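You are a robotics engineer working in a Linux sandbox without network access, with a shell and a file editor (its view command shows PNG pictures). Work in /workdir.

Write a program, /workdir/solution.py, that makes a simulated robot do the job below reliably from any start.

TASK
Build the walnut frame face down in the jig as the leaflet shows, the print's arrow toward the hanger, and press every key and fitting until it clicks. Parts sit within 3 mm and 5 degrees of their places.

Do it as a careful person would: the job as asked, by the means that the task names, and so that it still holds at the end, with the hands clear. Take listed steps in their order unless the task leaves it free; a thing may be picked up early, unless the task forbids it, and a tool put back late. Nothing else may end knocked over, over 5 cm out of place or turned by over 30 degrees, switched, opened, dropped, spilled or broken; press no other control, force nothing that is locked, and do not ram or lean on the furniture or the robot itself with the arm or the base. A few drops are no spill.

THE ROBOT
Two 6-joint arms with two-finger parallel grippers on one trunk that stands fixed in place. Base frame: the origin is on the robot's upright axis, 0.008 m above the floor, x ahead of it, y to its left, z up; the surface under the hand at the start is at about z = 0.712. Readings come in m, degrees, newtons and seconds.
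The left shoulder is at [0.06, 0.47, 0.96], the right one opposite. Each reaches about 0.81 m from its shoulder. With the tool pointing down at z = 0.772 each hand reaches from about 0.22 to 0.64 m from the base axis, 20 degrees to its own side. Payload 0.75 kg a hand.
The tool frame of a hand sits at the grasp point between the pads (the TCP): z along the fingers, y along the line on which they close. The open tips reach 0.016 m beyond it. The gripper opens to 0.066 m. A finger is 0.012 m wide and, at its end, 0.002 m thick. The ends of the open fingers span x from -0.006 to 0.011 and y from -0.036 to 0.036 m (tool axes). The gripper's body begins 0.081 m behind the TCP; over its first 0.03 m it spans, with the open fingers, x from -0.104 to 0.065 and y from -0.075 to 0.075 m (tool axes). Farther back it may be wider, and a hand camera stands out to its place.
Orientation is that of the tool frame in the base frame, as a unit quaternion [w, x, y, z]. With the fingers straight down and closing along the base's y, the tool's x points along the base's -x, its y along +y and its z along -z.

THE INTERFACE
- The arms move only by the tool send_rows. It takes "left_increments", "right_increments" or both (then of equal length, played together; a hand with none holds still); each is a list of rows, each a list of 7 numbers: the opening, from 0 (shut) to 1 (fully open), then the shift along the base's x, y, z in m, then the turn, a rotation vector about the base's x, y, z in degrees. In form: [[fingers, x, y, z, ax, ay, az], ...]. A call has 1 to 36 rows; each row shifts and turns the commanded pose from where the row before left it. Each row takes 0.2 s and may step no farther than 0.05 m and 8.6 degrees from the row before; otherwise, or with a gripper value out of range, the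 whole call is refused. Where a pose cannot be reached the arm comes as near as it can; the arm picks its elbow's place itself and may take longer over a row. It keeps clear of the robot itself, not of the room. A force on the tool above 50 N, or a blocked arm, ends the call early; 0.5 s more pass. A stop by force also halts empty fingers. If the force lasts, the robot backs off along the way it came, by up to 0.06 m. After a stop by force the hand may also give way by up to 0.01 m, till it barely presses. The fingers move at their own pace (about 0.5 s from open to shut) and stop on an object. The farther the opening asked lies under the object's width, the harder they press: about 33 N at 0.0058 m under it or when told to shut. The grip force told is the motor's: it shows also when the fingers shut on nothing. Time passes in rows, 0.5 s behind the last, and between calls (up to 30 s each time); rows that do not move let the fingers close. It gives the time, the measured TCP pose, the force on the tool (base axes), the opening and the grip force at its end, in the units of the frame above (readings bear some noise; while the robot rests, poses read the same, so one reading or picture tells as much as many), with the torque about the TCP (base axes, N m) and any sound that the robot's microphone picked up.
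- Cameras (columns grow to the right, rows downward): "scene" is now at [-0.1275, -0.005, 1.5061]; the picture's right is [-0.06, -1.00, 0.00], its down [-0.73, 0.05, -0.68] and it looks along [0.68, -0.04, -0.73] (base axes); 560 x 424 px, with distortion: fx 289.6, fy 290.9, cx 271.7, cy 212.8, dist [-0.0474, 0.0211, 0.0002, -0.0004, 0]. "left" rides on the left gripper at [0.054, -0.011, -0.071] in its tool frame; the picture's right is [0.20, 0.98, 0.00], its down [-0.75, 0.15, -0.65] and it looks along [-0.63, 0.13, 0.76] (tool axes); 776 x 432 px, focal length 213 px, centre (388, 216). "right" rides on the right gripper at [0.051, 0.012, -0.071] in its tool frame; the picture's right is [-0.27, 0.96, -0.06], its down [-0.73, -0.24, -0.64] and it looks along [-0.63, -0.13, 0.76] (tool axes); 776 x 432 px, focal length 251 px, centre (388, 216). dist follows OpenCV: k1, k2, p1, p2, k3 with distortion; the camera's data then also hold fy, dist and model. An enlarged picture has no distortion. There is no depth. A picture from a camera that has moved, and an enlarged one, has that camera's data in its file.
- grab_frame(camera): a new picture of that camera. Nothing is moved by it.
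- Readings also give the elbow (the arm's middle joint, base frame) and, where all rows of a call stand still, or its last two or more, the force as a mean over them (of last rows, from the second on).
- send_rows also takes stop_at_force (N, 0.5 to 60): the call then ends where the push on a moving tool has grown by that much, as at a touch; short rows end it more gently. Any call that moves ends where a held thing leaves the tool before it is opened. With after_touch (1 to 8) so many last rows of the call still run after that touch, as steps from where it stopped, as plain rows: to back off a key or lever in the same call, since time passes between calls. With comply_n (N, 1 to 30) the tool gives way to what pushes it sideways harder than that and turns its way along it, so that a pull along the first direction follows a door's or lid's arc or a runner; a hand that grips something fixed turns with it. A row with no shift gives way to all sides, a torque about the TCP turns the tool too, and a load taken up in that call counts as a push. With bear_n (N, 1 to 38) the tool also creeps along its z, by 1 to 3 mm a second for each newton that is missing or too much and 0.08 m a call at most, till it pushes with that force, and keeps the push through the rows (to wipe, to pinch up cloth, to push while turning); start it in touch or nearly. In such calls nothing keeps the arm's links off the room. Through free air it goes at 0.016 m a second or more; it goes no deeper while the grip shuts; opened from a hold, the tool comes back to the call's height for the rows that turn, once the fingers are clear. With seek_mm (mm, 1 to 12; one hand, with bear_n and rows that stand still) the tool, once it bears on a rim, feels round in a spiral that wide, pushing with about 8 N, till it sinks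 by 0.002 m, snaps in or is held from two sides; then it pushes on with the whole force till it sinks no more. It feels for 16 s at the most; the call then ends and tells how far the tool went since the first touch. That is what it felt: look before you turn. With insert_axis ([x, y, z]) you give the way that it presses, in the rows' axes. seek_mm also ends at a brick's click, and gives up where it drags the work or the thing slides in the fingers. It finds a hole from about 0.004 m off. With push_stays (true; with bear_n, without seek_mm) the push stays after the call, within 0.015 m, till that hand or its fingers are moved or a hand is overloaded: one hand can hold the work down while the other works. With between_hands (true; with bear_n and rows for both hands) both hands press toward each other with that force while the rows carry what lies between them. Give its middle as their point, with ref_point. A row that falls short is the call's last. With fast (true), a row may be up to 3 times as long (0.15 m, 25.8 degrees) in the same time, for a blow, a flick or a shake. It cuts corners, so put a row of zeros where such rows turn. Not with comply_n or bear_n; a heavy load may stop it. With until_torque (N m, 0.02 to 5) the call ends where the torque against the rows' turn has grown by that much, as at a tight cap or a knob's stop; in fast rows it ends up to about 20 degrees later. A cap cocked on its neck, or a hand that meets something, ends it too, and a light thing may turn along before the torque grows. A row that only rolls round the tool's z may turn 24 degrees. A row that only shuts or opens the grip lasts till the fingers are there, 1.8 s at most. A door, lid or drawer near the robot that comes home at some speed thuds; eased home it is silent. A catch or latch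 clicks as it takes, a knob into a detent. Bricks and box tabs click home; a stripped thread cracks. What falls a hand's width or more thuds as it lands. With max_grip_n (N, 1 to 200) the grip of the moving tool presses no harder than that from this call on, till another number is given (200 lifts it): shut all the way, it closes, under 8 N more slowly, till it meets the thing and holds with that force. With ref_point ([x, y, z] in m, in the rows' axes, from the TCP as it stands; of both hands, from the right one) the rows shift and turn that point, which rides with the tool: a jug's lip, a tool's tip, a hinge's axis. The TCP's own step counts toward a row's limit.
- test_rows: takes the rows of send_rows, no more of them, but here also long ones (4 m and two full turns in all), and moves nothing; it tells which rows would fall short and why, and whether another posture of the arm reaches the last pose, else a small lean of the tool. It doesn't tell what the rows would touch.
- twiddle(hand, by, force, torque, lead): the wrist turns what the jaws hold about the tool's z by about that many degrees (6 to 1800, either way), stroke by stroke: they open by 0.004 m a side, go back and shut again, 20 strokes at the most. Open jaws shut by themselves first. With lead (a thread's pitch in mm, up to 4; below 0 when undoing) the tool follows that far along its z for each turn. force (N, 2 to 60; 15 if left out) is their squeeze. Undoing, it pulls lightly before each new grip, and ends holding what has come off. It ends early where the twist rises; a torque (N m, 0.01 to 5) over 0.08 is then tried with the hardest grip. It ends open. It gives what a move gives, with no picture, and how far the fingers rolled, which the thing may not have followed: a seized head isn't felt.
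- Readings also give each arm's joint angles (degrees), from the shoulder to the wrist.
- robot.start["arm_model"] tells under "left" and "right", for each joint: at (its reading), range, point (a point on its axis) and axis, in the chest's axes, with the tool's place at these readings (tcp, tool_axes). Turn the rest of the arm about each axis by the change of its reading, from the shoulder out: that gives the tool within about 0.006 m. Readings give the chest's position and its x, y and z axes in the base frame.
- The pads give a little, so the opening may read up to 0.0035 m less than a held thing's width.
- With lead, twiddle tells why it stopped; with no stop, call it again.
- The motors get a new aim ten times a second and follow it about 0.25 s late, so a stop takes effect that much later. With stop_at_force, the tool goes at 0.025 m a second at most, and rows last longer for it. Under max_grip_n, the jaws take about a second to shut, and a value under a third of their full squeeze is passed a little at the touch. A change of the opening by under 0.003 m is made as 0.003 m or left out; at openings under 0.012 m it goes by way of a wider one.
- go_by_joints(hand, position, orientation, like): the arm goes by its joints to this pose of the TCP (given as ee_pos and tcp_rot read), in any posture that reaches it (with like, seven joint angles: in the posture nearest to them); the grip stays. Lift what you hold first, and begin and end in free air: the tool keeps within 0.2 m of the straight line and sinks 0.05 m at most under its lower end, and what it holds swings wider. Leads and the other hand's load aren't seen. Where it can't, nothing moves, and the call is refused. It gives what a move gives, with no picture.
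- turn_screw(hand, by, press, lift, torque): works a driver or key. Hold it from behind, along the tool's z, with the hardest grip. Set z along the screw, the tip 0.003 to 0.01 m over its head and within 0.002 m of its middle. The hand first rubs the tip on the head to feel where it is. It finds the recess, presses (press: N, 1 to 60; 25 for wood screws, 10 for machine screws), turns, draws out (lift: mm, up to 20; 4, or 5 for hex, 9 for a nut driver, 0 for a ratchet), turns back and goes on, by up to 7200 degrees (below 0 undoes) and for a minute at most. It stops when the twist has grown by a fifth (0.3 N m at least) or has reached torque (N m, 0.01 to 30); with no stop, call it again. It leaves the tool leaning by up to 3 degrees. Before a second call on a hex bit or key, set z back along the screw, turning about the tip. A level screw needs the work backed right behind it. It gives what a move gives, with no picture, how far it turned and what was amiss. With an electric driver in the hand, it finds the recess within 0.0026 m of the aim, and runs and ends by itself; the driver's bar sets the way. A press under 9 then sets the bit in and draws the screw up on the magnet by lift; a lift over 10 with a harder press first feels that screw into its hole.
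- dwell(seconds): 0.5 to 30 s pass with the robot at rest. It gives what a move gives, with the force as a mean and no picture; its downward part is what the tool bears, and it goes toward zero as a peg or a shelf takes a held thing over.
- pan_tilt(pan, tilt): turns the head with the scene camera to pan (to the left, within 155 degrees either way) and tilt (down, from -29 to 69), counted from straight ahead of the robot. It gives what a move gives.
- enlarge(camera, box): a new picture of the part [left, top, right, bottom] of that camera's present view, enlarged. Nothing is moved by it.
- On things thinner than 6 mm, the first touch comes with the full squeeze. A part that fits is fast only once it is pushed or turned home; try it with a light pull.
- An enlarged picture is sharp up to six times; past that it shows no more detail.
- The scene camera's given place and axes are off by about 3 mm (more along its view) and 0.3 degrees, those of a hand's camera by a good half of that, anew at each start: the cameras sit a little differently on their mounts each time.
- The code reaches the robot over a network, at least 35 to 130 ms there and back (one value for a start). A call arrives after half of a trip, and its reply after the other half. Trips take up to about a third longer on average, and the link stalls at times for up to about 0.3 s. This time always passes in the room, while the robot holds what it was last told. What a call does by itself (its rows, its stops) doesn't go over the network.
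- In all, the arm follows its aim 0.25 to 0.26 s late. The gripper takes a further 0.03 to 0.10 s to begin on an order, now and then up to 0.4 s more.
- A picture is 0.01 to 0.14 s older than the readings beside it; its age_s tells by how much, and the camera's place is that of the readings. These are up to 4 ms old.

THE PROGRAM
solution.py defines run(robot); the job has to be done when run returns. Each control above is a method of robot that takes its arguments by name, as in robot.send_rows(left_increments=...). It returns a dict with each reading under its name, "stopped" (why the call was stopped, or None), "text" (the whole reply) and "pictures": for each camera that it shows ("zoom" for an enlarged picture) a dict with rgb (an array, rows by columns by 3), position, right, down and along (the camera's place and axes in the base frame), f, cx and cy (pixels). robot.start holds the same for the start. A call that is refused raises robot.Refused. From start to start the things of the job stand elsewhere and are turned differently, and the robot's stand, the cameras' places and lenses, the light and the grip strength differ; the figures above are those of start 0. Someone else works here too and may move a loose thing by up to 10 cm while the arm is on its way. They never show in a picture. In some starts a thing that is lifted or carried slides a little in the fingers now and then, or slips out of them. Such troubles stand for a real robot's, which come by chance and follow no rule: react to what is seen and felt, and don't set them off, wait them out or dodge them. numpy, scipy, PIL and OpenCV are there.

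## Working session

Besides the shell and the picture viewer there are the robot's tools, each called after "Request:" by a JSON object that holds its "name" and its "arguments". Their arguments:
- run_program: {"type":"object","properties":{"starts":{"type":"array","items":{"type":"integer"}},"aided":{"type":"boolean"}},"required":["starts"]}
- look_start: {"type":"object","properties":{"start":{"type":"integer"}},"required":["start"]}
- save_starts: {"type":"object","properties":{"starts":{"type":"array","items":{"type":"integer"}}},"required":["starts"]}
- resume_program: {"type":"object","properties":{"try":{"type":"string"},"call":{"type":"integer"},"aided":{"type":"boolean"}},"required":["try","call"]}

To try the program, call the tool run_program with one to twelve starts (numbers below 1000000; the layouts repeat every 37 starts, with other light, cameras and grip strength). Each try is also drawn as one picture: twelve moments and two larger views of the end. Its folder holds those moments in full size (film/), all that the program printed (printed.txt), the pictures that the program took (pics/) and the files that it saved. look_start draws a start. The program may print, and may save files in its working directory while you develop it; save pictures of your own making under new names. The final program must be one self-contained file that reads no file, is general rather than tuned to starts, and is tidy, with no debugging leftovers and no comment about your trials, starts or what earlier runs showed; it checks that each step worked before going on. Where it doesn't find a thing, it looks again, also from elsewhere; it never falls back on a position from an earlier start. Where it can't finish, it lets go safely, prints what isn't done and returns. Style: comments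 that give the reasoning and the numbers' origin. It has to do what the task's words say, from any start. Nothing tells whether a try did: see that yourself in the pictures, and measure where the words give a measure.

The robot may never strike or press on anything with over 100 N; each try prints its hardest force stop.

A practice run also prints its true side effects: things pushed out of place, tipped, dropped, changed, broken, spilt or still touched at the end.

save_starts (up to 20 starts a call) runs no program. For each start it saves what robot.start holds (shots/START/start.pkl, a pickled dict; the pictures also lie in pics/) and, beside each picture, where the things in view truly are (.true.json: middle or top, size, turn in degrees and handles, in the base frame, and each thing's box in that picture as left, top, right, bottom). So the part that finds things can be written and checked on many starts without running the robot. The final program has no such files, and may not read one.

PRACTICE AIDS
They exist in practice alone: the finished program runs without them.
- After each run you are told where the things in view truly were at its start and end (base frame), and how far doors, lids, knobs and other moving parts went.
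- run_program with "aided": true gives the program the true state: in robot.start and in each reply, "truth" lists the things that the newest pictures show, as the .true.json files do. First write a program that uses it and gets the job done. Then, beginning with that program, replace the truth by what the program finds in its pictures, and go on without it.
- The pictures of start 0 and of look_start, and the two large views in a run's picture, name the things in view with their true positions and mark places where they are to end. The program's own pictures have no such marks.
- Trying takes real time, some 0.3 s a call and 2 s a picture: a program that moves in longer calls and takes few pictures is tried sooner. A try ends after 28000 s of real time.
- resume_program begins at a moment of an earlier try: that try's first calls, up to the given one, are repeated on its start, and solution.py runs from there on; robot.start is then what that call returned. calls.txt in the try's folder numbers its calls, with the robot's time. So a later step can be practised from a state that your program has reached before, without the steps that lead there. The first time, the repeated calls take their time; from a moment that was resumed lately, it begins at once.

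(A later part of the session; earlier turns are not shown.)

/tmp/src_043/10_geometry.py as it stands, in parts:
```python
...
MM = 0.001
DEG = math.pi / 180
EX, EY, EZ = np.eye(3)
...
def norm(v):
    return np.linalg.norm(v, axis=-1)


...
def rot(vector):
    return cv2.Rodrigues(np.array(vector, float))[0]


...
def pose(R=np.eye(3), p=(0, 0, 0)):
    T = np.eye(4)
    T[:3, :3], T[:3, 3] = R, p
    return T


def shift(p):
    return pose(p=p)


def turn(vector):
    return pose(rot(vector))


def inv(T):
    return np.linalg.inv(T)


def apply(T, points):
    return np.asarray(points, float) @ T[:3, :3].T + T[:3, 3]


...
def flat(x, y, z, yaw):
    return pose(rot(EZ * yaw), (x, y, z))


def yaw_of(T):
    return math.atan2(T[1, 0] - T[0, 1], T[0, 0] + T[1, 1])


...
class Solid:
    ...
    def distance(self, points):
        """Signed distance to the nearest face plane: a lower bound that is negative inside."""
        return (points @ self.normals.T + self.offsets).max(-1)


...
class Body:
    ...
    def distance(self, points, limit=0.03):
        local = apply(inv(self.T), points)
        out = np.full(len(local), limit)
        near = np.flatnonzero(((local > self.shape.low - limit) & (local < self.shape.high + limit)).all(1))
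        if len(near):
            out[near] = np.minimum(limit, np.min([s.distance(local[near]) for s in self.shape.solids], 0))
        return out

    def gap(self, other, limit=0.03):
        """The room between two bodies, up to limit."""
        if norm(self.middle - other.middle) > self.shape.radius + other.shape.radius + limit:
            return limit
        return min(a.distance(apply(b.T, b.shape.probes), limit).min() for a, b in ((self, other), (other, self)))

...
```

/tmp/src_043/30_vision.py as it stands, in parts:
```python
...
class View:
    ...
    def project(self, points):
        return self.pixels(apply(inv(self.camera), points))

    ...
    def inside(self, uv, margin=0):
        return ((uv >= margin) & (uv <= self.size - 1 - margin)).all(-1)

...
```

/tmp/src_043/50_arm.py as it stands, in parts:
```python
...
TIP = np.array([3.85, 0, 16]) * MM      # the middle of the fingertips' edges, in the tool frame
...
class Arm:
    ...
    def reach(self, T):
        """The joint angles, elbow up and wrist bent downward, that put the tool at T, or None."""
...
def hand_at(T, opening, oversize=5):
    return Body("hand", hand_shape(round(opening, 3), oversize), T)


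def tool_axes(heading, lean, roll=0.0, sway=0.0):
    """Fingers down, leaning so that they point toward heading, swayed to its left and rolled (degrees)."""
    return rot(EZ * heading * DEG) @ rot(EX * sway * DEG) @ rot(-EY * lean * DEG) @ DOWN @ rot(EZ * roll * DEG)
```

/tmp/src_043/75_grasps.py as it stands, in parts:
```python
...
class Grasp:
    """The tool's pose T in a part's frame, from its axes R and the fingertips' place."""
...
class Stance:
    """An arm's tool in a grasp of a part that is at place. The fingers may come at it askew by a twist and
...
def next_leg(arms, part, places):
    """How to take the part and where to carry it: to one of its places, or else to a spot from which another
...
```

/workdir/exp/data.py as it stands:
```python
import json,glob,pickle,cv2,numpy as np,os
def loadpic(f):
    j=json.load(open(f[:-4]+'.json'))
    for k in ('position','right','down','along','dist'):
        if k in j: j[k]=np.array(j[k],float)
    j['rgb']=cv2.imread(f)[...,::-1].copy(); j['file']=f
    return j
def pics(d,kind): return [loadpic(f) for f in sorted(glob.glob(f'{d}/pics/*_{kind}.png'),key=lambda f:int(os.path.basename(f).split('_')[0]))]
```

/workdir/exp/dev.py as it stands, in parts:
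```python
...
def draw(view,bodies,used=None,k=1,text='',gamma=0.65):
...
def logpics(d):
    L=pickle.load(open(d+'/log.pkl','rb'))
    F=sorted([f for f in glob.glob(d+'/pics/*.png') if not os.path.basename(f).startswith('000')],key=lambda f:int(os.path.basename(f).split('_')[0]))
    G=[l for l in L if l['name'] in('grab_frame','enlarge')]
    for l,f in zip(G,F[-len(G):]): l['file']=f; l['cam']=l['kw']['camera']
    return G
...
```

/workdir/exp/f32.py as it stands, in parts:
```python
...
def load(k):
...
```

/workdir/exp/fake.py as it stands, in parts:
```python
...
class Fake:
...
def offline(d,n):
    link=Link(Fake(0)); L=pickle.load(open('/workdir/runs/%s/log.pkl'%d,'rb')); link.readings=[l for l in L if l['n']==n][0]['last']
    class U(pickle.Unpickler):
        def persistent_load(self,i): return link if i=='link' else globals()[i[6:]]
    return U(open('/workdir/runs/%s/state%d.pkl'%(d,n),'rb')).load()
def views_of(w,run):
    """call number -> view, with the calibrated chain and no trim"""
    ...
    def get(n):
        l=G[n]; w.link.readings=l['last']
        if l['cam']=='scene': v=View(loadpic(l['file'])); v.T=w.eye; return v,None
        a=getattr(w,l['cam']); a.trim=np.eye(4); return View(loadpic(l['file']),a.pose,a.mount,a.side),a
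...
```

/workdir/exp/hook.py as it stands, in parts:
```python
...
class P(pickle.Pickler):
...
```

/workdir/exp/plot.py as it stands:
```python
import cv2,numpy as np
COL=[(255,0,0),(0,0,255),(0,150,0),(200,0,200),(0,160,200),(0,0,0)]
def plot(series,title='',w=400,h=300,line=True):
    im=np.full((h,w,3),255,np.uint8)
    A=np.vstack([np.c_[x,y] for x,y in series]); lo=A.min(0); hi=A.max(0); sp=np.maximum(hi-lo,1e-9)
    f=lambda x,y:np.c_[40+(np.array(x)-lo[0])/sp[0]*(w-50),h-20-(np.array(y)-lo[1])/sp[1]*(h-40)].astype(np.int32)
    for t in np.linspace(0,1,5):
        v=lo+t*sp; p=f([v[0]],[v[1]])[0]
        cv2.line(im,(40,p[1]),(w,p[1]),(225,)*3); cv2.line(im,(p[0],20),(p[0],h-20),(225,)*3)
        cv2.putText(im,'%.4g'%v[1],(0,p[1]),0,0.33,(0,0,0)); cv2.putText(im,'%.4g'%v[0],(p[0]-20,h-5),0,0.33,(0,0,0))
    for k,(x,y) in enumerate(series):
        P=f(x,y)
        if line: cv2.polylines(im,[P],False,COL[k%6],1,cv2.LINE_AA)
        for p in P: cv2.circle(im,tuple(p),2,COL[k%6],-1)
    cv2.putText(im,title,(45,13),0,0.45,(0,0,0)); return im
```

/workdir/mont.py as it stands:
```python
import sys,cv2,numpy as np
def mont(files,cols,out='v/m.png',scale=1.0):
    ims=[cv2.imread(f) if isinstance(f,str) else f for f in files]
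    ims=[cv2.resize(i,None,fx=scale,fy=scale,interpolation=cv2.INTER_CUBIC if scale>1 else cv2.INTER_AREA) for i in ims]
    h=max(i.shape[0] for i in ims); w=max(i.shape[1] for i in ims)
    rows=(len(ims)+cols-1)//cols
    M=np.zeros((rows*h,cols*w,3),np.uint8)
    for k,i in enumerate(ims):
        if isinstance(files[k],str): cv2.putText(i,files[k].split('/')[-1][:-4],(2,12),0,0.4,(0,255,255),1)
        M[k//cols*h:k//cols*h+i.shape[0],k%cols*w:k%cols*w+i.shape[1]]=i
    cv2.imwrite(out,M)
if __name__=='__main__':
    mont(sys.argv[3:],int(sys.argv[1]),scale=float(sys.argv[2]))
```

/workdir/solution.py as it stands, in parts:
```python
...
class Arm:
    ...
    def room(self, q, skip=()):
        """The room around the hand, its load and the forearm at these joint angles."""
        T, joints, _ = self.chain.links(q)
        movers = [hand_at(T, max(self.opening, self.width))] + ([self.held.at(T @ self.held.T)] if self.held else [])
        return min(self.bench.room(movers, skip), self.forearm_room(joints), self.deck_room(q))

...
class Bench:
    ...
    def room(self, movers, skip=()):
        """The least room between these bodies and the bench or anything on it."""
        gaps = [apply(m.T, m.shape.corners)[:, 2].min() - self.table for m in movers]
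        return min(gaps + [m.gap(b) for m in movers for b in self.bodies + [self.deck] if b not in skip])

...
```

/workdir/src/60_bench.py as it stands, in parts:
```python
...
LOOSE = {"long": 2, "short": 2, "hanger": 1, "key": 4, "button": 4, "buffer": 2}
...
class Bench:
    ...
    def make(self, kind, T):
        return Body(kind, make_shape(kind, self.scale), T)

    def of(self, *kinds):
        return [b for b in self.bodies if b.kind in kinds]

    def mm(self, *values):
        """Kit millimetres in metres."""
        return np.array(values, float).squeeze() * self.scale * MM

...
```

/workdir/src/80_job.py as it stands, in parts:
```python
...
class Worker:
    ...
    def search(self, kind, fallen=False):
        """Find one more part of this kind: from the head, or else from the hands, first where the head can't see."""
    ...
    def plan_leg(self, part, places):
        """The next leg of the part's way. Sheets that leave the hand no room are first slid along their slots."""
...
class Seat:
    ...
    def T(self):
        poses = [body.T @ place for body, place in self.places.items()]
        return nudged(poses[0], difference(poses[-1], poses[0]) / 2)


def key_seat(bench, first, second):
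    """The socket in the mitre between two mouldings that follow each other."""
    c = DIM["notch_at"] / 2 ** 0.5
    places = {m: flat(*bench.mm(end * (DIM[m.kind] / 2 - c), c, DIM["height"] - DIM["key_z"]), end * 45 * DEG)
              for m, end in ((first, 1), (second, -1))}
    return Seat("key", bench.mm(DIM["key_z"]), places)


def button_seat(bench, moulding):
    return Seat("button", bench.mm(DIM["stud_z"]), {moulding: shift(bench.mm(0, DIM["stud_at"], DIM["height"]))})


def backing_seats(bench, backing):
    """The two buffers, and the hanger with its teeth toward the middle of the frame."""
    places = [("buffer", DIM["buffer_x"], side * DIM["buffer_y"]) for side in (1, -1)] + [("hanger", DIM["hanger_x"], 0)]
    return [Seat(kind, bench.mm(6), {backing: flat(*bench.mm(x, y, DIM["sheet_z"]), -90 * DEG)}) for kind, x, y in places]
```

```bash
cd /workdir && grep -n -A22 "^def hand_shape\|^def finger_shape" src/20_shapes.py | cut -c1-150; grep -h "take button" runs/0{33_start37,36_start74,38_start111,39_start148,40_start148}/out.txt 2>/dev/null | grep -E "\[ ?7[0-9][0-9]\." ; cat > exp/h5.py <<'EOF'
from fake import *
import dev
dev.note=print; dev.snap=lambda *a:None
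w=offline('045_start222',668); B=w.bench
part=[b for b in B.of('button') if b not in w.mounted][0]; print(part.middle/MM,B.table,B.scale,'in rack',apply(inv(B.rack.T),part.middle)/MM)
print('leaflet',apply(inv(B.of('leaflet')[0].T),part.middle)/MM)
a=w.right
for lean in (34,40,46,50,54,58):
    for hd in (0,15,30):
        R=tool_axes(hd,lean); T=pose(R,apply(part.T,B.mm(0,0,5))-R@TIP); st=math.dist(T[:3,3]-0.2*T[:3,2],a.chain.points[1]); q=a.reach(T)
        print(lean,hd,round(st,3),None if q is None else (q/DEG).round(),[(b.kind,round(hand_at(T,.03,.5).gap(b)/MM,1)) for b in B.bodies if b is not part and hand_at(T,.03,.5).gap(b)<.01])
print(a.chain.high/DEG,a.chain.low/DEG)
EOF
cd exp && python3 h5.py
```

```text
142:def finger_shape(opening):
143-    """Both fingers in the tool frame: an exact tip, and a generous hull that only hides things."""
144-    D = DIM
145-    solids = []
146-    for side in (1, -1):
147-        def section(z, grow=0.0):
148-            k = (D["tip_z"] - z) / 66
149-            return box((D["tip_a"] + k * (D["root_a"] - D["tip_a"]) - grow,
150-                        D["tip_b"] + k * (D["root_b"] - D["tip_b"]) + grow),
151-                       (D["tip_in"] + k * D["root_in"], D["tip_t"] + k * (D["root_t"] - D["tip_t"]) + grow), (z,))
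152-        for points, material in ((np.r_[section(D["tip_z"]), section(-15)], "finger"),
153-                                 (np.r_[section(-15), section(-48, 4), section(-80, -4)], "unknown")):
154-            solids.append(Solid((points * MM + EY * opening / 2) * (1, side, 1), material))
155-    return Shape(solids, 1.2 * MM)
156-
157-
158-
159-@functools.lru_cache(maxsize=None)
160:def hand_shape(opening, oversize):
161-    """The whole hand in the tool frame: the fingers; and rail, camera, bracket and wrist, so many mm oversize."""
162-    blocks = [np.r_[box((-21, 21), (-35, 35), (-111, -81)), box((-14, 14), (-75, 75), (-105, -81))],
163-              np.r_[box((47, 65), (-21, 21), (-87, -66)), box((20,), (-15, 15), (-107, -85))],
164-              np.r_[box((-104,), (-22, 22), (-120, -92)), box((-25,), (-22, 22), (-145, -109))],
165-              box((-26, 26), (-31, 31), (-210, -115))]
166-    blocks = [(b[:, None] + box(*[(-oversize, oversize)] * 3)).reshape(-1, 3) for b in blocks]
167-    return Shape(finger_shape(opening).solids + [Solid(b * MM, "unknown") for b in blocks], 5 * MM, 2 * MM)
[620 1165s] take button right (0, 40, 0, 5) [ 719. -302.  726.]
[754 1553s] take button right (0, 40, 0, 5) [ 720. -286.  726.]
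[789 1630s] take button right (0, 105, -1.5) [ 718. -282.  732.]
[791 1651s] take button right (0, -75, -1.5) [ 719. -283.  732.]
[644 1435s] take button right (0, 40, 0, 5) [ 714. -290.  726.]
[ 717.91 -294.57  725.96] 0.7196315545078052 1.0550646697800736 in rack [181.56  17.     5.62]
leaflet [  74.3  -246.82    5.96]
34 0 0.584 None [('leaflet', np.float64(-13.6))]
34 15 0.58 None [('leaflet', np.float64(-6.8))]
34 30 0.584 None [('leaflet', np.float64(1.3))]
40 0 0.568 [ 19.  67.  51. -29.  27.  35.] [('leaflet', np.float64(-12.8)), ('rack', np.float64(5.7))]
40 15 0.563 [15. 65. 54. -1. 21. -5.] [('leaflet', np.float64(-4.2)), ('rack', np.float64(4.1))]
40 30 0.569 [ 12.  67.  51.  26.  28. -44.] [('leaflet', np.float64(5.2)), ('rack', np.float64(6.3))]
46 0 0.555 [ 19.  65.  58. -49.  19.  56.] [('leaflet', np.float64(-11.1)), ('rack', np.float64(-3.6))]
46 15 0.549 None [('leaflet', np.float64(-0.8)), ('rack', np.float64(-3.8))]
46 30 0.555 [ 11.  65.  58.  47.  20. -64.] [('leaflet', np.float64(8.9)), ('rack', np.float64(-0.6))]
50 0 0.547 [ 20.  65.  61. -72.  16.  78.] [('leaflet', np.float64(-10.3)), ('rack', np.float64(-9.9))]
50 15 0.541 None [('leaflet', np.float64(0.9)), ('rack', np.float64(-9.4))]
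50 30 0.548 [ 11.  65.  61.  68.  17. -85.] [('rack', np.float64(-3.6))]
54 0 0.541 [ 20.  65.  64. -97.  16. 104.] [('leaflet', np.float64(-9.3)), ('rack', np.float64(-9.7))]
54 15 0.534 None [('leaflet', np.float64(2.9)), ('rack', np.float64(-9.1))]
54 30 0.541 [  10.   65.   64.   92.   17. -109.] [('rack', np.float64(-4.1))]
58 0 0.536 [  20.   65.   66. -117.   19.  124.] [('leaflet', np.float64(-8.3)), ('rack', np.float64(-9.9))]
58 15 0.528 None [('leaflet', np.float64(4.3)), ('rack', np.float64(-9.4))]
58 30 0.536 [  10.   65.   66.  111.   20. -129.] [('rack', np.float64(-8.4))]
[175.  70. 178. 175. 126. 175.] [-175. -104.    2. -175. -105. -175.]
```

```bash
cd /workdir && grep -n -B1 -A14 "^DIM" src/20_shapes.py | cut -c1-160; cat > exp/h6.py <<'EOF'
from fake import *
import dev
dev.note=print; dev.snap=lambda *a:None
w=offline('045_start222',668); B=w.bench
part=[b for b in B.of('button') if b not in w.mounted][0]; print(yaw_of(part.T)/DEG); P=shift(part.T[:3,3]); a=w.right
for z in (5,7):
  for sw in (0,10,-10):
    print('z',z,'sway',sw)
    for flip in (1,-1):
      for lean in range(30,50,2):
        row=''
        for hd in np.arange(0,75,2.5):
            g=Grasp(tool_axes(hd+90-90*flip,lean*flip),B.mm(0,0,z),B.mm(24),0); s=Stance(a,g,part,P,0,0,sw*flip)
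            row+='x' if s.cost==math.inf else '.' if not s.play else str(min(9,s.cramp))
        if row.strip('x.'): print('%4d'%(lean*flip),row)
t=time.time(); seats=[button_seat(B,m) for m in w.frame.values()]
for s in seats:
    leg=next_leg(w.arms,part,[(0,s.T@shift(5*MM*EZ))]); print(s.T[:3,3],leg[0],time.time()-t)
EOF
cd exp && python3 h6.py
```

```text
13-
14:DIM = dict(plate_x=120, plate_y=145, plate_z=17.6, stop_x=90.2, stop_y=115.2, stop_w=12.7, stop_l=40, stop_z=12,
15-           long=228, short=178, width=30, top=24, ledge=11.8, height=24, notch_at=16.8, notch_a=2.9, notch_b=5.1,
16-           notch_d=7.9, stud_at=17, stud_r=2.2, stud_z=8, key_l=6.8, key_a=2.5, key_b=4.4, key_z=14,
17-           button_r=12, button_z=12, button_c=1.5, buffer_r=7.5, buffer_t=5, buffer_m=11, buffer_z=13.5,
18-           boss_at=16, boss_r=6, boss_z=11, bar_lo=9, bar_hi=10.8, bar_w=5.9, tooth=2.5,
19-           sheet_x=64, sheet_y=89, sheet_z=3, pane_z=2.5, window_x=43, window_y=68, hanger_x=30, buffer_x=-34, buffer_y=59,
20-           rack_x=78, rack_y=75, rack_z=8, rail_in=2, rail_out=10, rail_z=26, slot=40,
21-           tip_a=-1.1, tip_b=8.8, tip_z=16, tip_t=1.7, root_a=-24.6, root_b=21.7, root_t=31.6, root_in=6.4, tip_in=0)
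22-
23-
24-def box(x, y, z):
25-    return np.array(list(itertools.product(x, y, z)), float)
26-
27-
28-def prism(outline, z0, z1):
2.276338340517693
z 5 sway 0
  40 .........666..........xxxxxxxx
  42 .........66666........xxxxxxxx
  44 ...........6666........xxxxxxx
  46 ..............6.........xxxxxx
 -36 .........9...........xxxxxxxxx
z 5 sway 10
z 5 sway -10
z 7 sway 0
  38 ..........6..........xxxxxxxxx
  40 .........6100.........xxxxxxxx
  42 .........66660.........xxxxxxx
  44 .........666666........xxxxxxx
  46 ............6666........xxxxxx
  48 ...............6........xxxxxx
 -36 .........99..........xxxxxxxxx
z 7 sway 10
  36 ...6...........xxxxxxxxxxxxxxx
  38 ...6666.........xxxxxxxxxxxxxx
  40 ..6666666........xxxxxxxxxxxxx
  42 ..66666666........xxxxxxxxxxxx
  44 ...66666666........xxxxxxxxxxx
 -36 .....99.........xxxxxxxxxxxxxx
z 7 sway -10
  38 ..............666..........xxx
  40 .............66666.........xxx
  42 .............666666........xxx
  44 .............666666.........xx
 -34 .............666..........xxxx
 -36 .............666...........xxx
[ 0.55 -0.02  0.76] inf 0.2773282527923584
[ 0.4  -0.02  0.76] inf 0.524724006652832
[ 0.48 -0.12  0.76] inf 0.7805540561676025
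[0.47 0.08 0.76] inf 1.0366253852844238
```

```bash
cd /workdir && cat > exp/h7.py <<'EOF'
from fake import *
import dev,re
dev.note=lambda *a:None; dev.snap=lambda *a:None
def states():
    S={}
    for d in sorted(glob.glob('/workdir/runs/0[34]*_start*')):
        k=int(d.split('start')[1])%37
        if os.path.exists(d+'/out.txt') and 'ALL DONE clicks' in open(d+'/out.txt').read() and int(os.path.basename(d)[:3])>=36: S[k]=os.path.basename(d)
    return S
def state_at(run,step):
    t=open('/workdir/runs/%s/out.txt'%run).read(); n=int(re.search(r'\[(\d+) \d+s\] STEP %d '%step,t)[1]); w=offline(run,n)
    for b in w.bench.bodies: b.fallen=getattr(b,'fallen',False)
    w.bench.snags=[]; return w
if __name__=='__main__':
    S=states(); print(sorted(S)); R=[]
    for k,run in sorted(S.items()):
        w=state_at(run,0); B=w.bench
        for p in B.of('key','button','buffer','hanger'):
            m=p.middle; g=lambda kind:B.of(kind)[0].distance([m*(1,1,0)+EZ*(B.table+.004)],.3)[0]
            R.append((k,p.kind,*m[:2],*apply(inv(B.jig.T),m)[:2],min(norm((m-a.shoulder)[:2]) for a in w.arms),g('rack'),g('jig'),g('leaflet'),min(norm((m-q.middle)[:2]) for q in B.of('key','button','buffer','hanger') if q is not p)))
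    A=np.array([r[2:] for r in R])*1000; pickle.dump(R,open('/tmp/h7.pkl','wb'))
    for i,n in enumerate('x y jx jy reach rack jig leaflet other'.split()): s=np.sort(A[:,i]); print(n,s[:7].round(),s[-7:].round())
    im=np.full((560,1100,3),255,np.uint8)
    for b in B.of('jig','rack','leaflet','dispenser'):
        c=apply(inv(B.jig.T)@b.T,b.shape.corners)[:,:2]*1000; cv2.polylines(im,[cv2.convexHull(np.c_[600-c[:,1],300-c[:,0]].astype(np.int32))],True,(0,0,0))
    for r,a in zip(R,A): cv2.circle(im,(int(600-a[3]),int(300-a[2])),4,dict(key=(0,0,255),button=(0,0,0),buffer=(255,0,0),hanger=(0,160,0))[r[1]],-1)
    cv2.imwrite('/workdir/v/m.png',im); print(len(R))
EOF
cd exp && python3 h7.py
```

```text
[0, 1, 2, 3, 4, 5, 6, 7, 8, 9, 10, 11, 12, 13, 14, 15, 16, 17, 18, 19, 20, 21, 22, 23, 24, 25, 26]
x [189. 192. 214. 216. 219. 227. 237.] [655. 683. 693. 698. 714. 720. 723.]
y [-552. -486. -484. -475. -467. -465. -463.] [475. 507. 513. 556. 565. 567. 587.]
jx [-218. -216. -215. -210. -207. -203. -201.] [213. 215. 222. 226. 236. 239. 249.]
jy [-444. -442. -440. -437. -435. -433. -431.] [462. 463. 464. 465. 468. 474. 481.]
reach [152. 174. 183. 193. 205. 206. 208.] [662. 666. 672. 679. 682. 682. 692.]
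rack [ 5. 11. 12. 23. 29. 32. 35.] [300. 300. 300. 300. 300. 300. 300.]
jig [ 9.  9. 10. 13. 13. 14. 14.] [300. 300. 300. 300. 300. 300. 300.]
leaflet [31. 38. 40. 52. 54. 64. 65.] [300. 300. 300. 300. 300. 300. 300.]
other [33. 33. 35. 35. 36. 36. 38.] [328. 331. 331. 357. 408. 421. 421.]
296
```

View /workdir/v/m.png

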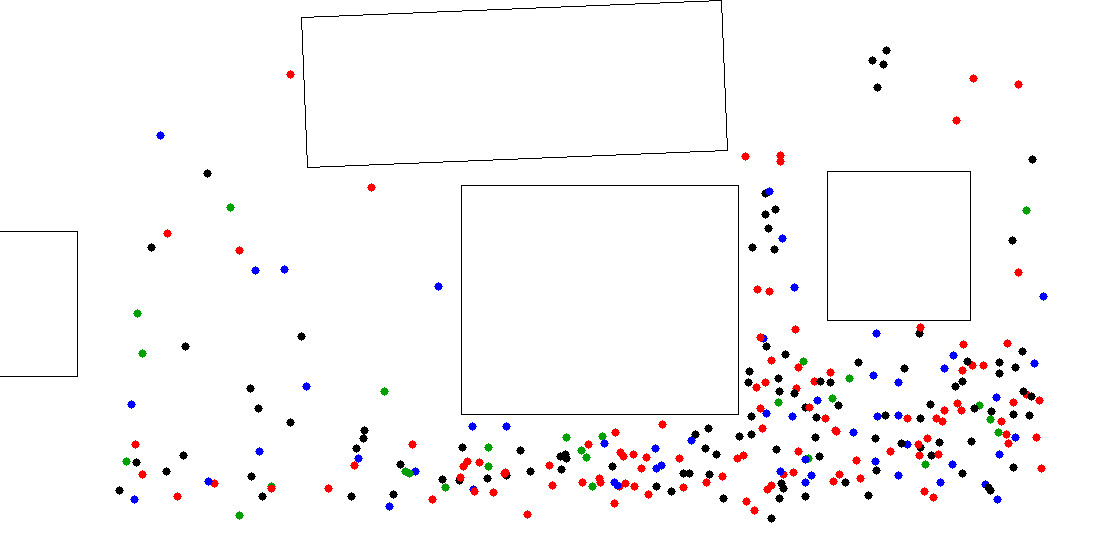

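```bash
cd /workdir && grep -E "STEP" runs/045_start208/out.txt | awk '{$1="";$2="";print}' | sed -n '1p;5p;13p;21p;29p;33p' ; cat > exp/h8.py <<'EOF'
from h7 import *
from multiprocessing import Pool
S=states(); R=pickle.load(open('/tmp/h7.pkl','rb'))
def setup(case):
    k,kind,jx,jy,yaw,si=case
    w=state_at(S[k],4 if kind=='key' else 20); B=w.bench; w.slide_sheet=lambda *a:None
    B.bodies=[b for b in B.bodies if b in w.mounted or b.kind not in LOOSE]
    p=apply(B.jig.T,(jx,jy,0)); part=B.make(kind,flat(p[0],p[1],B.table,yaw)); part.fallen=False
    m=p*(1,1,0)+EZ*(B.table+.004); g=lambda kind:B.of(kind)[0].distance([m],.3)[0]; r=.012*(kind=='hanger')
    if min(norm((m-a.shoulder)[:2]) for a in w.arms)>.695 or g('rack')<.03+r or g('jig')<.014+r or g('leaflet')<.03+r or m[0]<.19: return None
    B.bodies.append(part)
    seats=[key_seat(B,w.frame[i],w.frame[(i+1)%4]) for i in range(4)] if kind=='key' else [button_seat(B,m) for m in w.frame.values()] if kind=='button' else [s for s in backing_seats(B,*B.of('backing')) if s.kind==kind]
    seat=seats[si%len(seats)]; started=shift(EZ*(seat.depth-3*MM))
    return w,part,[(a,seat.T@started@turn(rot(EZ*way*DEG)@EX*a*DEG)) for a,way in [(0,0)]+list(itertools.product((6,11),range(0,360,90)))]
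def one(case):
    s=setup(case)
    if not s: return case,None,0
    w,part,places=s; t=time.time()
    try: leg=w.plan_leg(part,places); return case,(int(leg[0].cramp),bool(leg[2])),time.time()-t
    except Trouble: return case,False,time.time()-t
if __name__=='__main__':
    rng=np.random.default_rng(1); hard=[r for r in R if r[4]>-0.02]; print(len(hard)/27,'hard parts per layout')
    cases=[(int(rng.integers(27)),str(rng.choice(['key']*4+['button']*4+['buffer']*2+['hanger'])),*(np.array(hard[rng.integers(len(hard))][4:6])+rng.uniform(-.03,.03,2)),rng.uniform(0,6.28),int(rng.integers(4))) for _ in range(500)]
    if sys.argv[1:]: cases=[c for c,r,t in pickle.load(open('/tmp/h8.pkl','rb')) if r is False]
    out=[o for o in Pool(2).map(one,cases,1) if o[1] is not None]
    if not sys.argv[1:]: pickle.dump(out,open('/tmp/h8.pkl','wb'))
    print(len(out),'cases; failed',sum(o[1] is False for o in out),'cramped',sum(bool(o[1]) and o[1][0]>1 for o in out),'max time',max(o[2] for o in out))
    for c,r,t in out:
        if r is False or sys.argv[1:]: print(c[0],c[1],np.round(np.array(c[2:4])*1000),round(c[4]/DEG),r,round(t))
EOF
cd exp && OMP_NUM_THREADS=1 OPENBLAS_NUM_THREADS=1 timeout 3000 python3 h8.py
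```

```text
  STEP 0 laying the far moulding
  STEP 4 setting the keys in
  STEP 12 laying the pane
  STEP 20 setting the buttons on
  STEP 28 setting the buffers on
  STEP 32 setting the hangers on
1.4074074074074074 hard parts per layout
354 cases; failed 0 cramped 5 max time 32.611645460128784
```

```bash
cd /workdir && cat > exp/h9.py <<'EOF'
from fake import *
import dev
dev.note=lambda *a:None; dev.snap=lambda *a:None
w=offline('045_start222',668); B=w.bench; rng=np.random.default_rng(0); B.snags=[]
part=[b for b in B.of('button') if b not in w.mounted][0]; P=part.T; s=button_seat(B,w.frame[3]); out=[]; t=time.time()
for i in range(40):
    part.T=shift(np.r_[rng.normal(0,.006,2)*(i>0),0])@P@turn(EZ*rng.uniform(0,1)*(i>0))
    leg=next_leg(w.arms,part,[(0,s.T@shift(5*MM*EZ))]); out.append('--' if leg[0]==math.inf else '%d/%d'%(leg[1].grasp.label[3],leg[1].cramp))
print(*out,(time.time()-t)/40)
EOF
cd exp && python3 h9.py; cd .. && ./rep <<'EOF'
@@@ 75
         "button": (range(0, 360, 15), 0, (0,), ((0, 24, 0, 5, 0),)),
         "buffer": (range(0, 360, 15), 0, (0,), ((0, 15, 0, 5, 0),))}
===
         "button": (range(0, 360, 15), 0, (0,), ((0, 24, 0, 5, 0), (7.5, 24, 0, 7, 12))),
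         "buffer": (range(0, 360, 15), 0, (0,), ((0, 15, 0, 5, 0), (7.5, 15, 0, 7, 12)))}
EOF
cd exp && python3 h9.py
```

```text
-- 5/6 -- 5/6 5/0 5/6 -- 5/6 5/6 5/6 5/6 -- 5/6 5/6 -- -- -- 5/6 5/6 5/1 5/6 5/6 -- 5/1 5/6 -- 5/6 -- 5/6 5/6 -- 5/6 -- 5/6 5/6 5/6 -- 5/6 5/6 -- 0.19958741068840027
7/1 5/6 -- 5/6 5/0 5/6 7/6 5/6 5/6 5/6 5/6 7/6 5/6 5/6 -- -- -- 5/6 5/6 5/1 5/6 5/6 -- 5/1 5/6 -- 5/6 7/6 5/6 5/6 -- 5/6 7/6 5/6 5/6 5/6 7/6 5/6 5/6 7/6 0.3328958034515381
```

```bash
cd /workdir && f=runs/045_start201/out.txt; awk -F'[][ ]' '$2>=60 && $2<=70 || $2>=150 && $2<=170' $f | cut -c1-210 | head -50; echo ...; awk -F'[][ ]' '$2>=355 && $2<=500' $f | grep -E "STEP|plan|edge|down|pushed|feel|TROUBLE" | cut -c1-170 | head -40; echo; awk -F'[][ ]' '$2>=200 && $2<=210' runs/045_start202/out.txt | cut -c1-200
```

```text
[60 257s]   spot long 0.94
[60 257s]  look l [ 0.1  0.2  0.3  0.  -0.1  0.1] jig 0.96/102 | long 0.98/202 [ 0.2 -0.   0.1]
[63 260s]  lower 2 [ 0.3 -0.3 -0.3  0.1 -0.1 -0.2] [-9.   0.5  1.5]
[64 261s]  width 28.2 of 28.3 19.9
[66 282s]   hold 0.64 280 [-0.96 -0.22 -0.37  0.6  -0.25  0.21]
[66 282s]  look l [ 0.3 -0.1 -0.1 -0.  -0.  -0. ] jig 1.00/52 | long* 0.65/132 [ 0.  -0.1 -0.2  0.2  0.   0. ]
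[67 286s]  lower 1 [ 1.7 -0.5  1.9 -0.1 -0.4 -0.1] [-9.8  8.6  0.6]
[69 288s]  look l [-0.2 -0.   0.3  0.  -0.1  0.1] jig 0.79/76 | long* 0.68/133 [-1.  -0.3 -0.6  1.4  1.1 -0.8]
[69 288s] ends [0.63 4.76] [-0.52 -0.18 -2.54  1.27  1.66 -0.59] [-8.6  8.4  5.1]
[69 288s] TROUBLE a straight move is out of the left arm's reach
[150 488s]  look r [ 0.3  0.   0.2 -0.  -0.1 -0. ] jig 0.94/229 | short 0.72/125 [-0.3  0.  -0.1] | long 0.96/360 [-0.2  0.1 -0. ] | long 0.84/77 [-0.1  0.   0.1]
[150 488s] inward [1.18 0.01]
[150 488s] LAID [-0.32  0.59  0.    0.    0.    0.4 ]
[150 488s] state saved 150
[150 488s] STEP 3 laying the left moulding
[150 491s] take short left (0, -10, 0, 6.5) [493. 298. 735.]
[154 501s]   spot short 0.94
[154 501s]  look l [ 0.   0.6 -0.4  0.  -0.  -0. ] jig 0.61/18 | short 0.96/141 [-0.1  0.6  0. ]
[157 503s]  lower 2 [ 0.1  0.8 -0.8 -0.1 -0.4 -0. ] [-2.6  0.9  2.2]
[158 504s]  width 27.7 of 28.3 19.7
[160 512s]   hold 0.9 0 [-0.04  0.07 -0.48  0.16  0.42  0.08]
[160 512s]  look l [ 0.6  0.2 -0.4 -0.1  0.  -0. ] jig 1.00/41 | short* 0.92/118 [ 0. -0. -0. -0.  0. -0.] | long 0.78/257 [-0.1 -0.3  0. ] | long 0.94/36 [-0.1 -0.   0. ] | short 0.96/192 [ 0.3 -0.7  0. ]
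[161 514s]  lower 1 [-1.2  2.5 -4.5  0.7  0.4  0.2] [-5.7  4.7  3.1]
[163 516s]  look l [-0.4  0.2 -0.2 -0.1  0.2  0.2] jig 0.98/46 | short* 0.90/115 [-1.  -0.1 -1.   0.1 -8.9 -0. ] | long 0.74/228 [-0.1 -0.4  0.1] | long 0.84/50 [-0.3  0.3  0.1] | short 0.93/152 [ 0.1 -0.5  0.1
[163 516s] ends [26.46  0.94] [ -0.05  -0.22 -13.59   0.51  -8.73  -0.5 ] [-8.4  7.4  7.1]
[165 519s]  look l [-0.1  0.  -0.  -0.1 -0.1  0.1] jig 0.98/43 | short* 0.90/115 [-0.1  0.   0.2 -0.1 -0.4  0. ] | long 0.71/232 [0.1 0.  0.1] | long 0.96/50 [-0.1 -0.   0. ] | short 0.93/149 [-0.2 -0.2  0.1]
[165 519s] ends [26.55  0.17] [ -0.06  -0.04 -13.45   0.61  -9.03  -0.64] [-6.4  6.1  9.4]
[167 523s]  look l [-0.5  0.2  0.  -0.1 -0.1 -0.1] jig 0.98/44 | short* 0.86/121 [-0.1  0.   0.2 -0.1 -0.1 -0.1] | long 0.76/238 [-0.1  0.   0. ] | long 0.92/51 [-0.2 -0.  -0. ] | short 0.93/154 [-0.1 -0.1  0. 
[167 523s] ends [26.06 -0.33] [  0.18   0.66 -13.03   0.95  -9.02  -1.22] [-8.1  7.3 13.7]
[169 526s]  look l [ 0.2 -0.1 -0.5 -0.   0.   0. ] jig 0.98/44 | short* 0.89/121 [ 0.   0.  -0.3 -0.1  0.2 -0.3] | long 0.34/238 [1.  0.  0.1] | long 0.94/54 [-0.3  0.1  0. ] | short 0.90/154 [ 0.  -0.3 -0.1]
[169 527s] ends [25.6  -0.07] [ -0.56   1.51 -12.98   1.19  -8.76  -1.84] [-7.6  7.4  6.6]
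[169 527s] TROUBLE a moulding did not go down between the stops
...
[364 818s] STEP 12 laying the pane
[364 818s] plan ((-1, 0, 25), 0.0, 180) ((-1, 0, 25), 0.1, 120)
[379 846s]   edge [-0.74 -0.91  1.76 -0.1   0.18 -0.03] [-2.8 -6.8  2.3]
[381 851s]   down [-0.01 -0.79 -1.73  0.01  0.38 -0.27] [-5.8 -9.4  2.6] 149.75013308574717
[387 864s]   pushed [ 5.58 -3.63 -1.22 -0.02  0.02 -0.52] [-9.  -8.9  4.7]
[389 867s] STEP 13 bedding the pane
[392 872s]   feel -48 -40 [ -0.24  -1.94 -10.7   -0.16   0.04   0.01] [-3.8 -1.2  9.1]
[398 885s]   feel 46 62 [-1.19  0.49 -2.06 -0.5  -0.28 -0.17] [ 3.  -2.6  3.4]
[402 894s]   feel -10 0 [-0.17  0.83 -6.49 -0.11  0.32 -0.19] [-6.5  5.9 13.3]
[408 916s]   feel -48 -40 [ -0.28  -0.89 -10.35   0.14  -0.41   0.03] [ -8.3 -10.6  11.4]
[414 931s]   feel 46 62 [ 1.97  0.88 -2.12 -0.39 -0.29 -0.01] [-7.5  4.2 13.9]
[418 939s]   feel -10 0 [-0.13  1.35 -6.54  0.02  0.2  -0.24] [-7.2  7.8 12.9]
[424 960s]   feel -48 -40 [ -0.95  -0.74 -10.5   -0.15   0.25  -0.21] [8.  8.  3.6]
[430 973s]   feel 46 62 [ 0.52  1.3  -2.19 -0.32 -0.15 -0.15] [-6.3  3.4  7.3]
[434 981s]   feel -10 0 [-0.4   0.04 -6.63  0.05  0.25 -0.16] [-9.   9.1 13.8]
[440 1002s]   feel -48 -40 [ -1.16   1.15 -10.36   0.34  -0.18  -0.05] [-1.8 -3.8 18.9]
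[446 1015s]   feel 46 62 [-0.07  3.2  -2.22 -0.22  0.35 -0.05] [-0.5  0.4  5.7]
[446 1015s] TROUBLE the pane does not lie flat in the frame
[460 1041s]   feel -48 -40 [  1.39   0.27 -10.36   0.16  -0.37   0.11] [-2.9 -3.3 13. ]
[466 1054s]   feel 46 62 [-0.69  1.32 -2.4  -0.29  0.36  0.31] [-0.3  0.3  4.8]
[470 1063s]   feel -10 0 [-0.05  0.67 -6.59 -0.17  0.25  0.37] [-11.3  10.3  14. ]
[476 1084s]   feel -48 -40 [ -2.56   1.26 -10.25   0.4   -0.26   0.09] [-3.2 -5.7 10.7]
[482 1097s]   feel 46 62 [-2.19  1.28 -2.18 -0.22  0.42  0.27] [-2.3  1.7  5.5]
[486 1105s]   feel -10 0 [-0.08 -0.83 -0.33 -0.43  0.13  0.  ] [-4.9  6.3  7.1]
[493 1125s]   feel -48 -40 [-0.53 -1.91 -1.58 -0.09 -0.12  0.06] [6.  6.6 0.2]
[499 1138s]   feel 46 62 [ 2.01 -0.56 -0.83 -0.95 -0.8   0.02] [-10.5   8.6  13.1]
[499 1138s] STEP 14 laying the mount
[499 1138s] plan ((-1, 0, 25), 0.1, 180) ((-1, 0, 25), 0.1, 120)

[201 575s] take key right (0, 19, 0, 8.5) [431. -97. 727.]
[204 579s]   spot key 0.99
[204 579s]  look r [-0.  -0.3  0.5 -0.1  0.   0. ] jig 1.00/25 | key 1.00/104 [ 0.2 -0.2  0.2]
[206 581s]  lower 1 [ 0.7 -0.4  0.2  0.  -0.1  0. ] [-3.8 -3.7  2.9]
[207 582s]  width 7.4 of 8.6 32.9
[209 588s]   hold 0.79 280 [ -0.43  -0.53   2.24  -0.21 -17.66  -0.24]
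[209 588s] TROUBLE a straight move is out of the right arm's reach
```

```bash
cd /workdir && cat > exp/h10.py <<'EOF'
from fake import *
import dev
dev.note=lambda *a:None; dev.snap=lambda *a:None
run='045_start222'; w=offline(run,668); B=w.bench; get=views_of(w,run); part=[b for b in B.of('button') if b not in w.mounted][0]; L=B.of('leaflet')[0]; ims=[]
for l in logpics('/workdir/runs/'+run):
    if 668<l['n']<722:
        v,a=get(l['n']); uv=v.project(part.middle)
        if v.inside(uv[None],30)[0]:
            im=draw(v,B.bodies,[part,L],text=str(l['n'])); ims.append(cv2.resize(im,(700,700*im.shape[0]//im.shape[1])))
print(len(ims)); ims=ims[:1]+ims[-2:]; cv2.imwrite('/workdir/v/m.png',np.vstack(ims))
EOF
cd exp && python3 h10.py
```

```text
5
```

View /workdir/v/m.png

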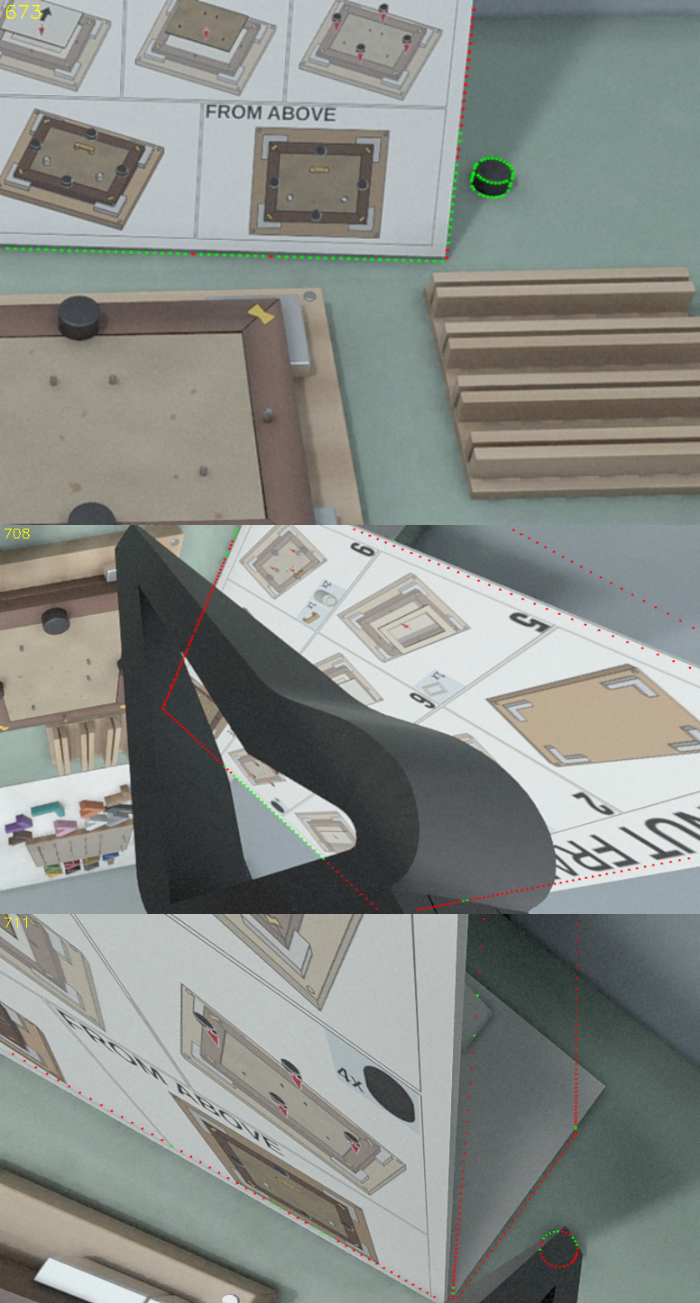

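```bash
cd /workdir && ./rep <<'EOF'
@@@ 75
# the places along it (mm); and the ways to span it: heading, width, the fingertips' y and z, and a cost.
===
# the places along it (mm); and the ways to span it: heading, width, the fingertips' y and z, and a cost.
# The shallow bite on a round part costs so much that it is only taken for want of room.
EOF
python3 strip.py && python3 exp/unused.py solution.py; cp solution.py exp/final_046.py; rm -rf /tmp/src_046; cp -r src /tmp/src_046; grep -n -i -E "start [0-9]|trial|debug|earlier run|pickle|open\(|truth|TODO|print\(" solution.py | cut -c1-160; sed -n 1,42p solution.py; sed -n '/Shapes\|kit.s sizes\|^DIM/,+1p' solution.py | head; grep -n -B12 "^DIM" solution.py | cut -c1-150
```

```text
2522 lines; longest 124
attr coarse 566
[]
35
2517:        print("The frame is built, and every key and fitting has clicked.")
2519:        print(f"Not done: {step}, and all that follows it on the leaflet ({trouble}).")
"""Build the walnut picture frame face down in its jig, in the order of the leaflet.

The mouldings go into the jig, a key into each mitre, then the pane, the mount, the print and the backing into
the rebate, and last the buttons, the buffers and the hanger onto their studs. The print's arrow and the hanger
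both end at the far side. Every key and fitting is pressed until the microphone has heard its click.

The arms' readings are off by millimetres and degrees, and the fits leave less than that. So the program keeps a
model of every thing on the bench and fits its edges to the pictures: first to find the parts and to calibrate
both arms on the jig, then before each grasp and each insertion. Every step is checked by sight, touch or sound.
One that fails is tried again after a new look; if that does not help, the hands put down what they hold and withdraw.
"""

import contextlib
import copy
import functools
import itertools
import math
import re

import cv2
import numpy as np
from scipy.optimize import least_squares
from scipy.spatial import ConvexHull

MM = 0.001
DEG = math.pi / 180
EX, EY, EZ = np.eye(3)


# ---------------------------------------------------------------------------------------------
# Geometry. A pose is a 4 x 4 matrix; lengths are in metres and angles in radians.
# ---------------------------------------------------------------------------------------------

def norm(v):
    return np.linalg.norm(v, axis=-1)


def unit(v):
    v = np.asarray(v, float)
    return v / np.maximum(norm(v), 1e-12)[..., None]


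DIM = dict(plate_x=120, plate_y=145, plate_z=17.6, stop_x=90.2, stop_y=115.2, stop_w=12.7, stop_l=40, stop_z=12,
           long=228, short=178, width=30, top=24, ledge=11.8, height=24, notch_at=16.8, notch_a=2.9, notch_b=5.1,
180-# ---------------------------------------------------------------------------------------------
181-# The kit. Sizes are in mm for a 228 x 178 mm frame, taken from enlarged pictures of the parts.
182-# The whole kit is larger or smaller by one common scale, which is measured at run time.
183-# ---------------------------------------------------------------------------------------------
184-
185-# Typical colours. Only the direction of the colour step across an edge is relied on.
186-COLOURS = {"table": (88, 116, 105), "ply": (185, 155, 110), "steel": (175, 170, 165),
187-           "walnut": (160, 118, 108), "brass": (170, 138, 35), "black": (36, 36, 38),
188-           "white": (205, 205, 200), "card": (200, 195, 175), "board": (170, 148, 108),
189-           "glass": (120, 150, 140), "finger": (22, 22, 22), "unknown": (100, 100, 100)}
190-MATERIALS = list(COLOURS)
191-
192:DIM = dict(plate_x=120, plate_y=145, plate_z=17.6, stop_x=90.2, stop_y=115.2, stop_w=12.7, stop_l=40, stop_z=12,
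```

```bash
cd /workdir && grep -n "coarse" solution.py | cut -c1-150; python3 -c "import runpy; g=runpy.run_path('solution.py'); print(g['run'])"
```

```text
561:def slide(view, sets, reach, coarse=2):
563:    if getattr(view, "coarse", None) != coarse:
564:        small = cv2.resize(view.rgb, None, fx=1 / coarse, fy=1 / coarse, interpolation=cv2.INTER_AREA)
566:        view.coarse = coarse
574:    r = int(reach / coarse) + 1
578:        u, v = np.round((uv[i] + 0.5) / coarse - 0.5).astype(int)
582:    return (np.array([u, v]) - r) * float(coarse), float(score.max()) / len(some) / 0.5
613:    """A coarse search for the camera's own error: all shifts, at some rolls and distances."""
<function run at 0x7fb05c15d760>
```

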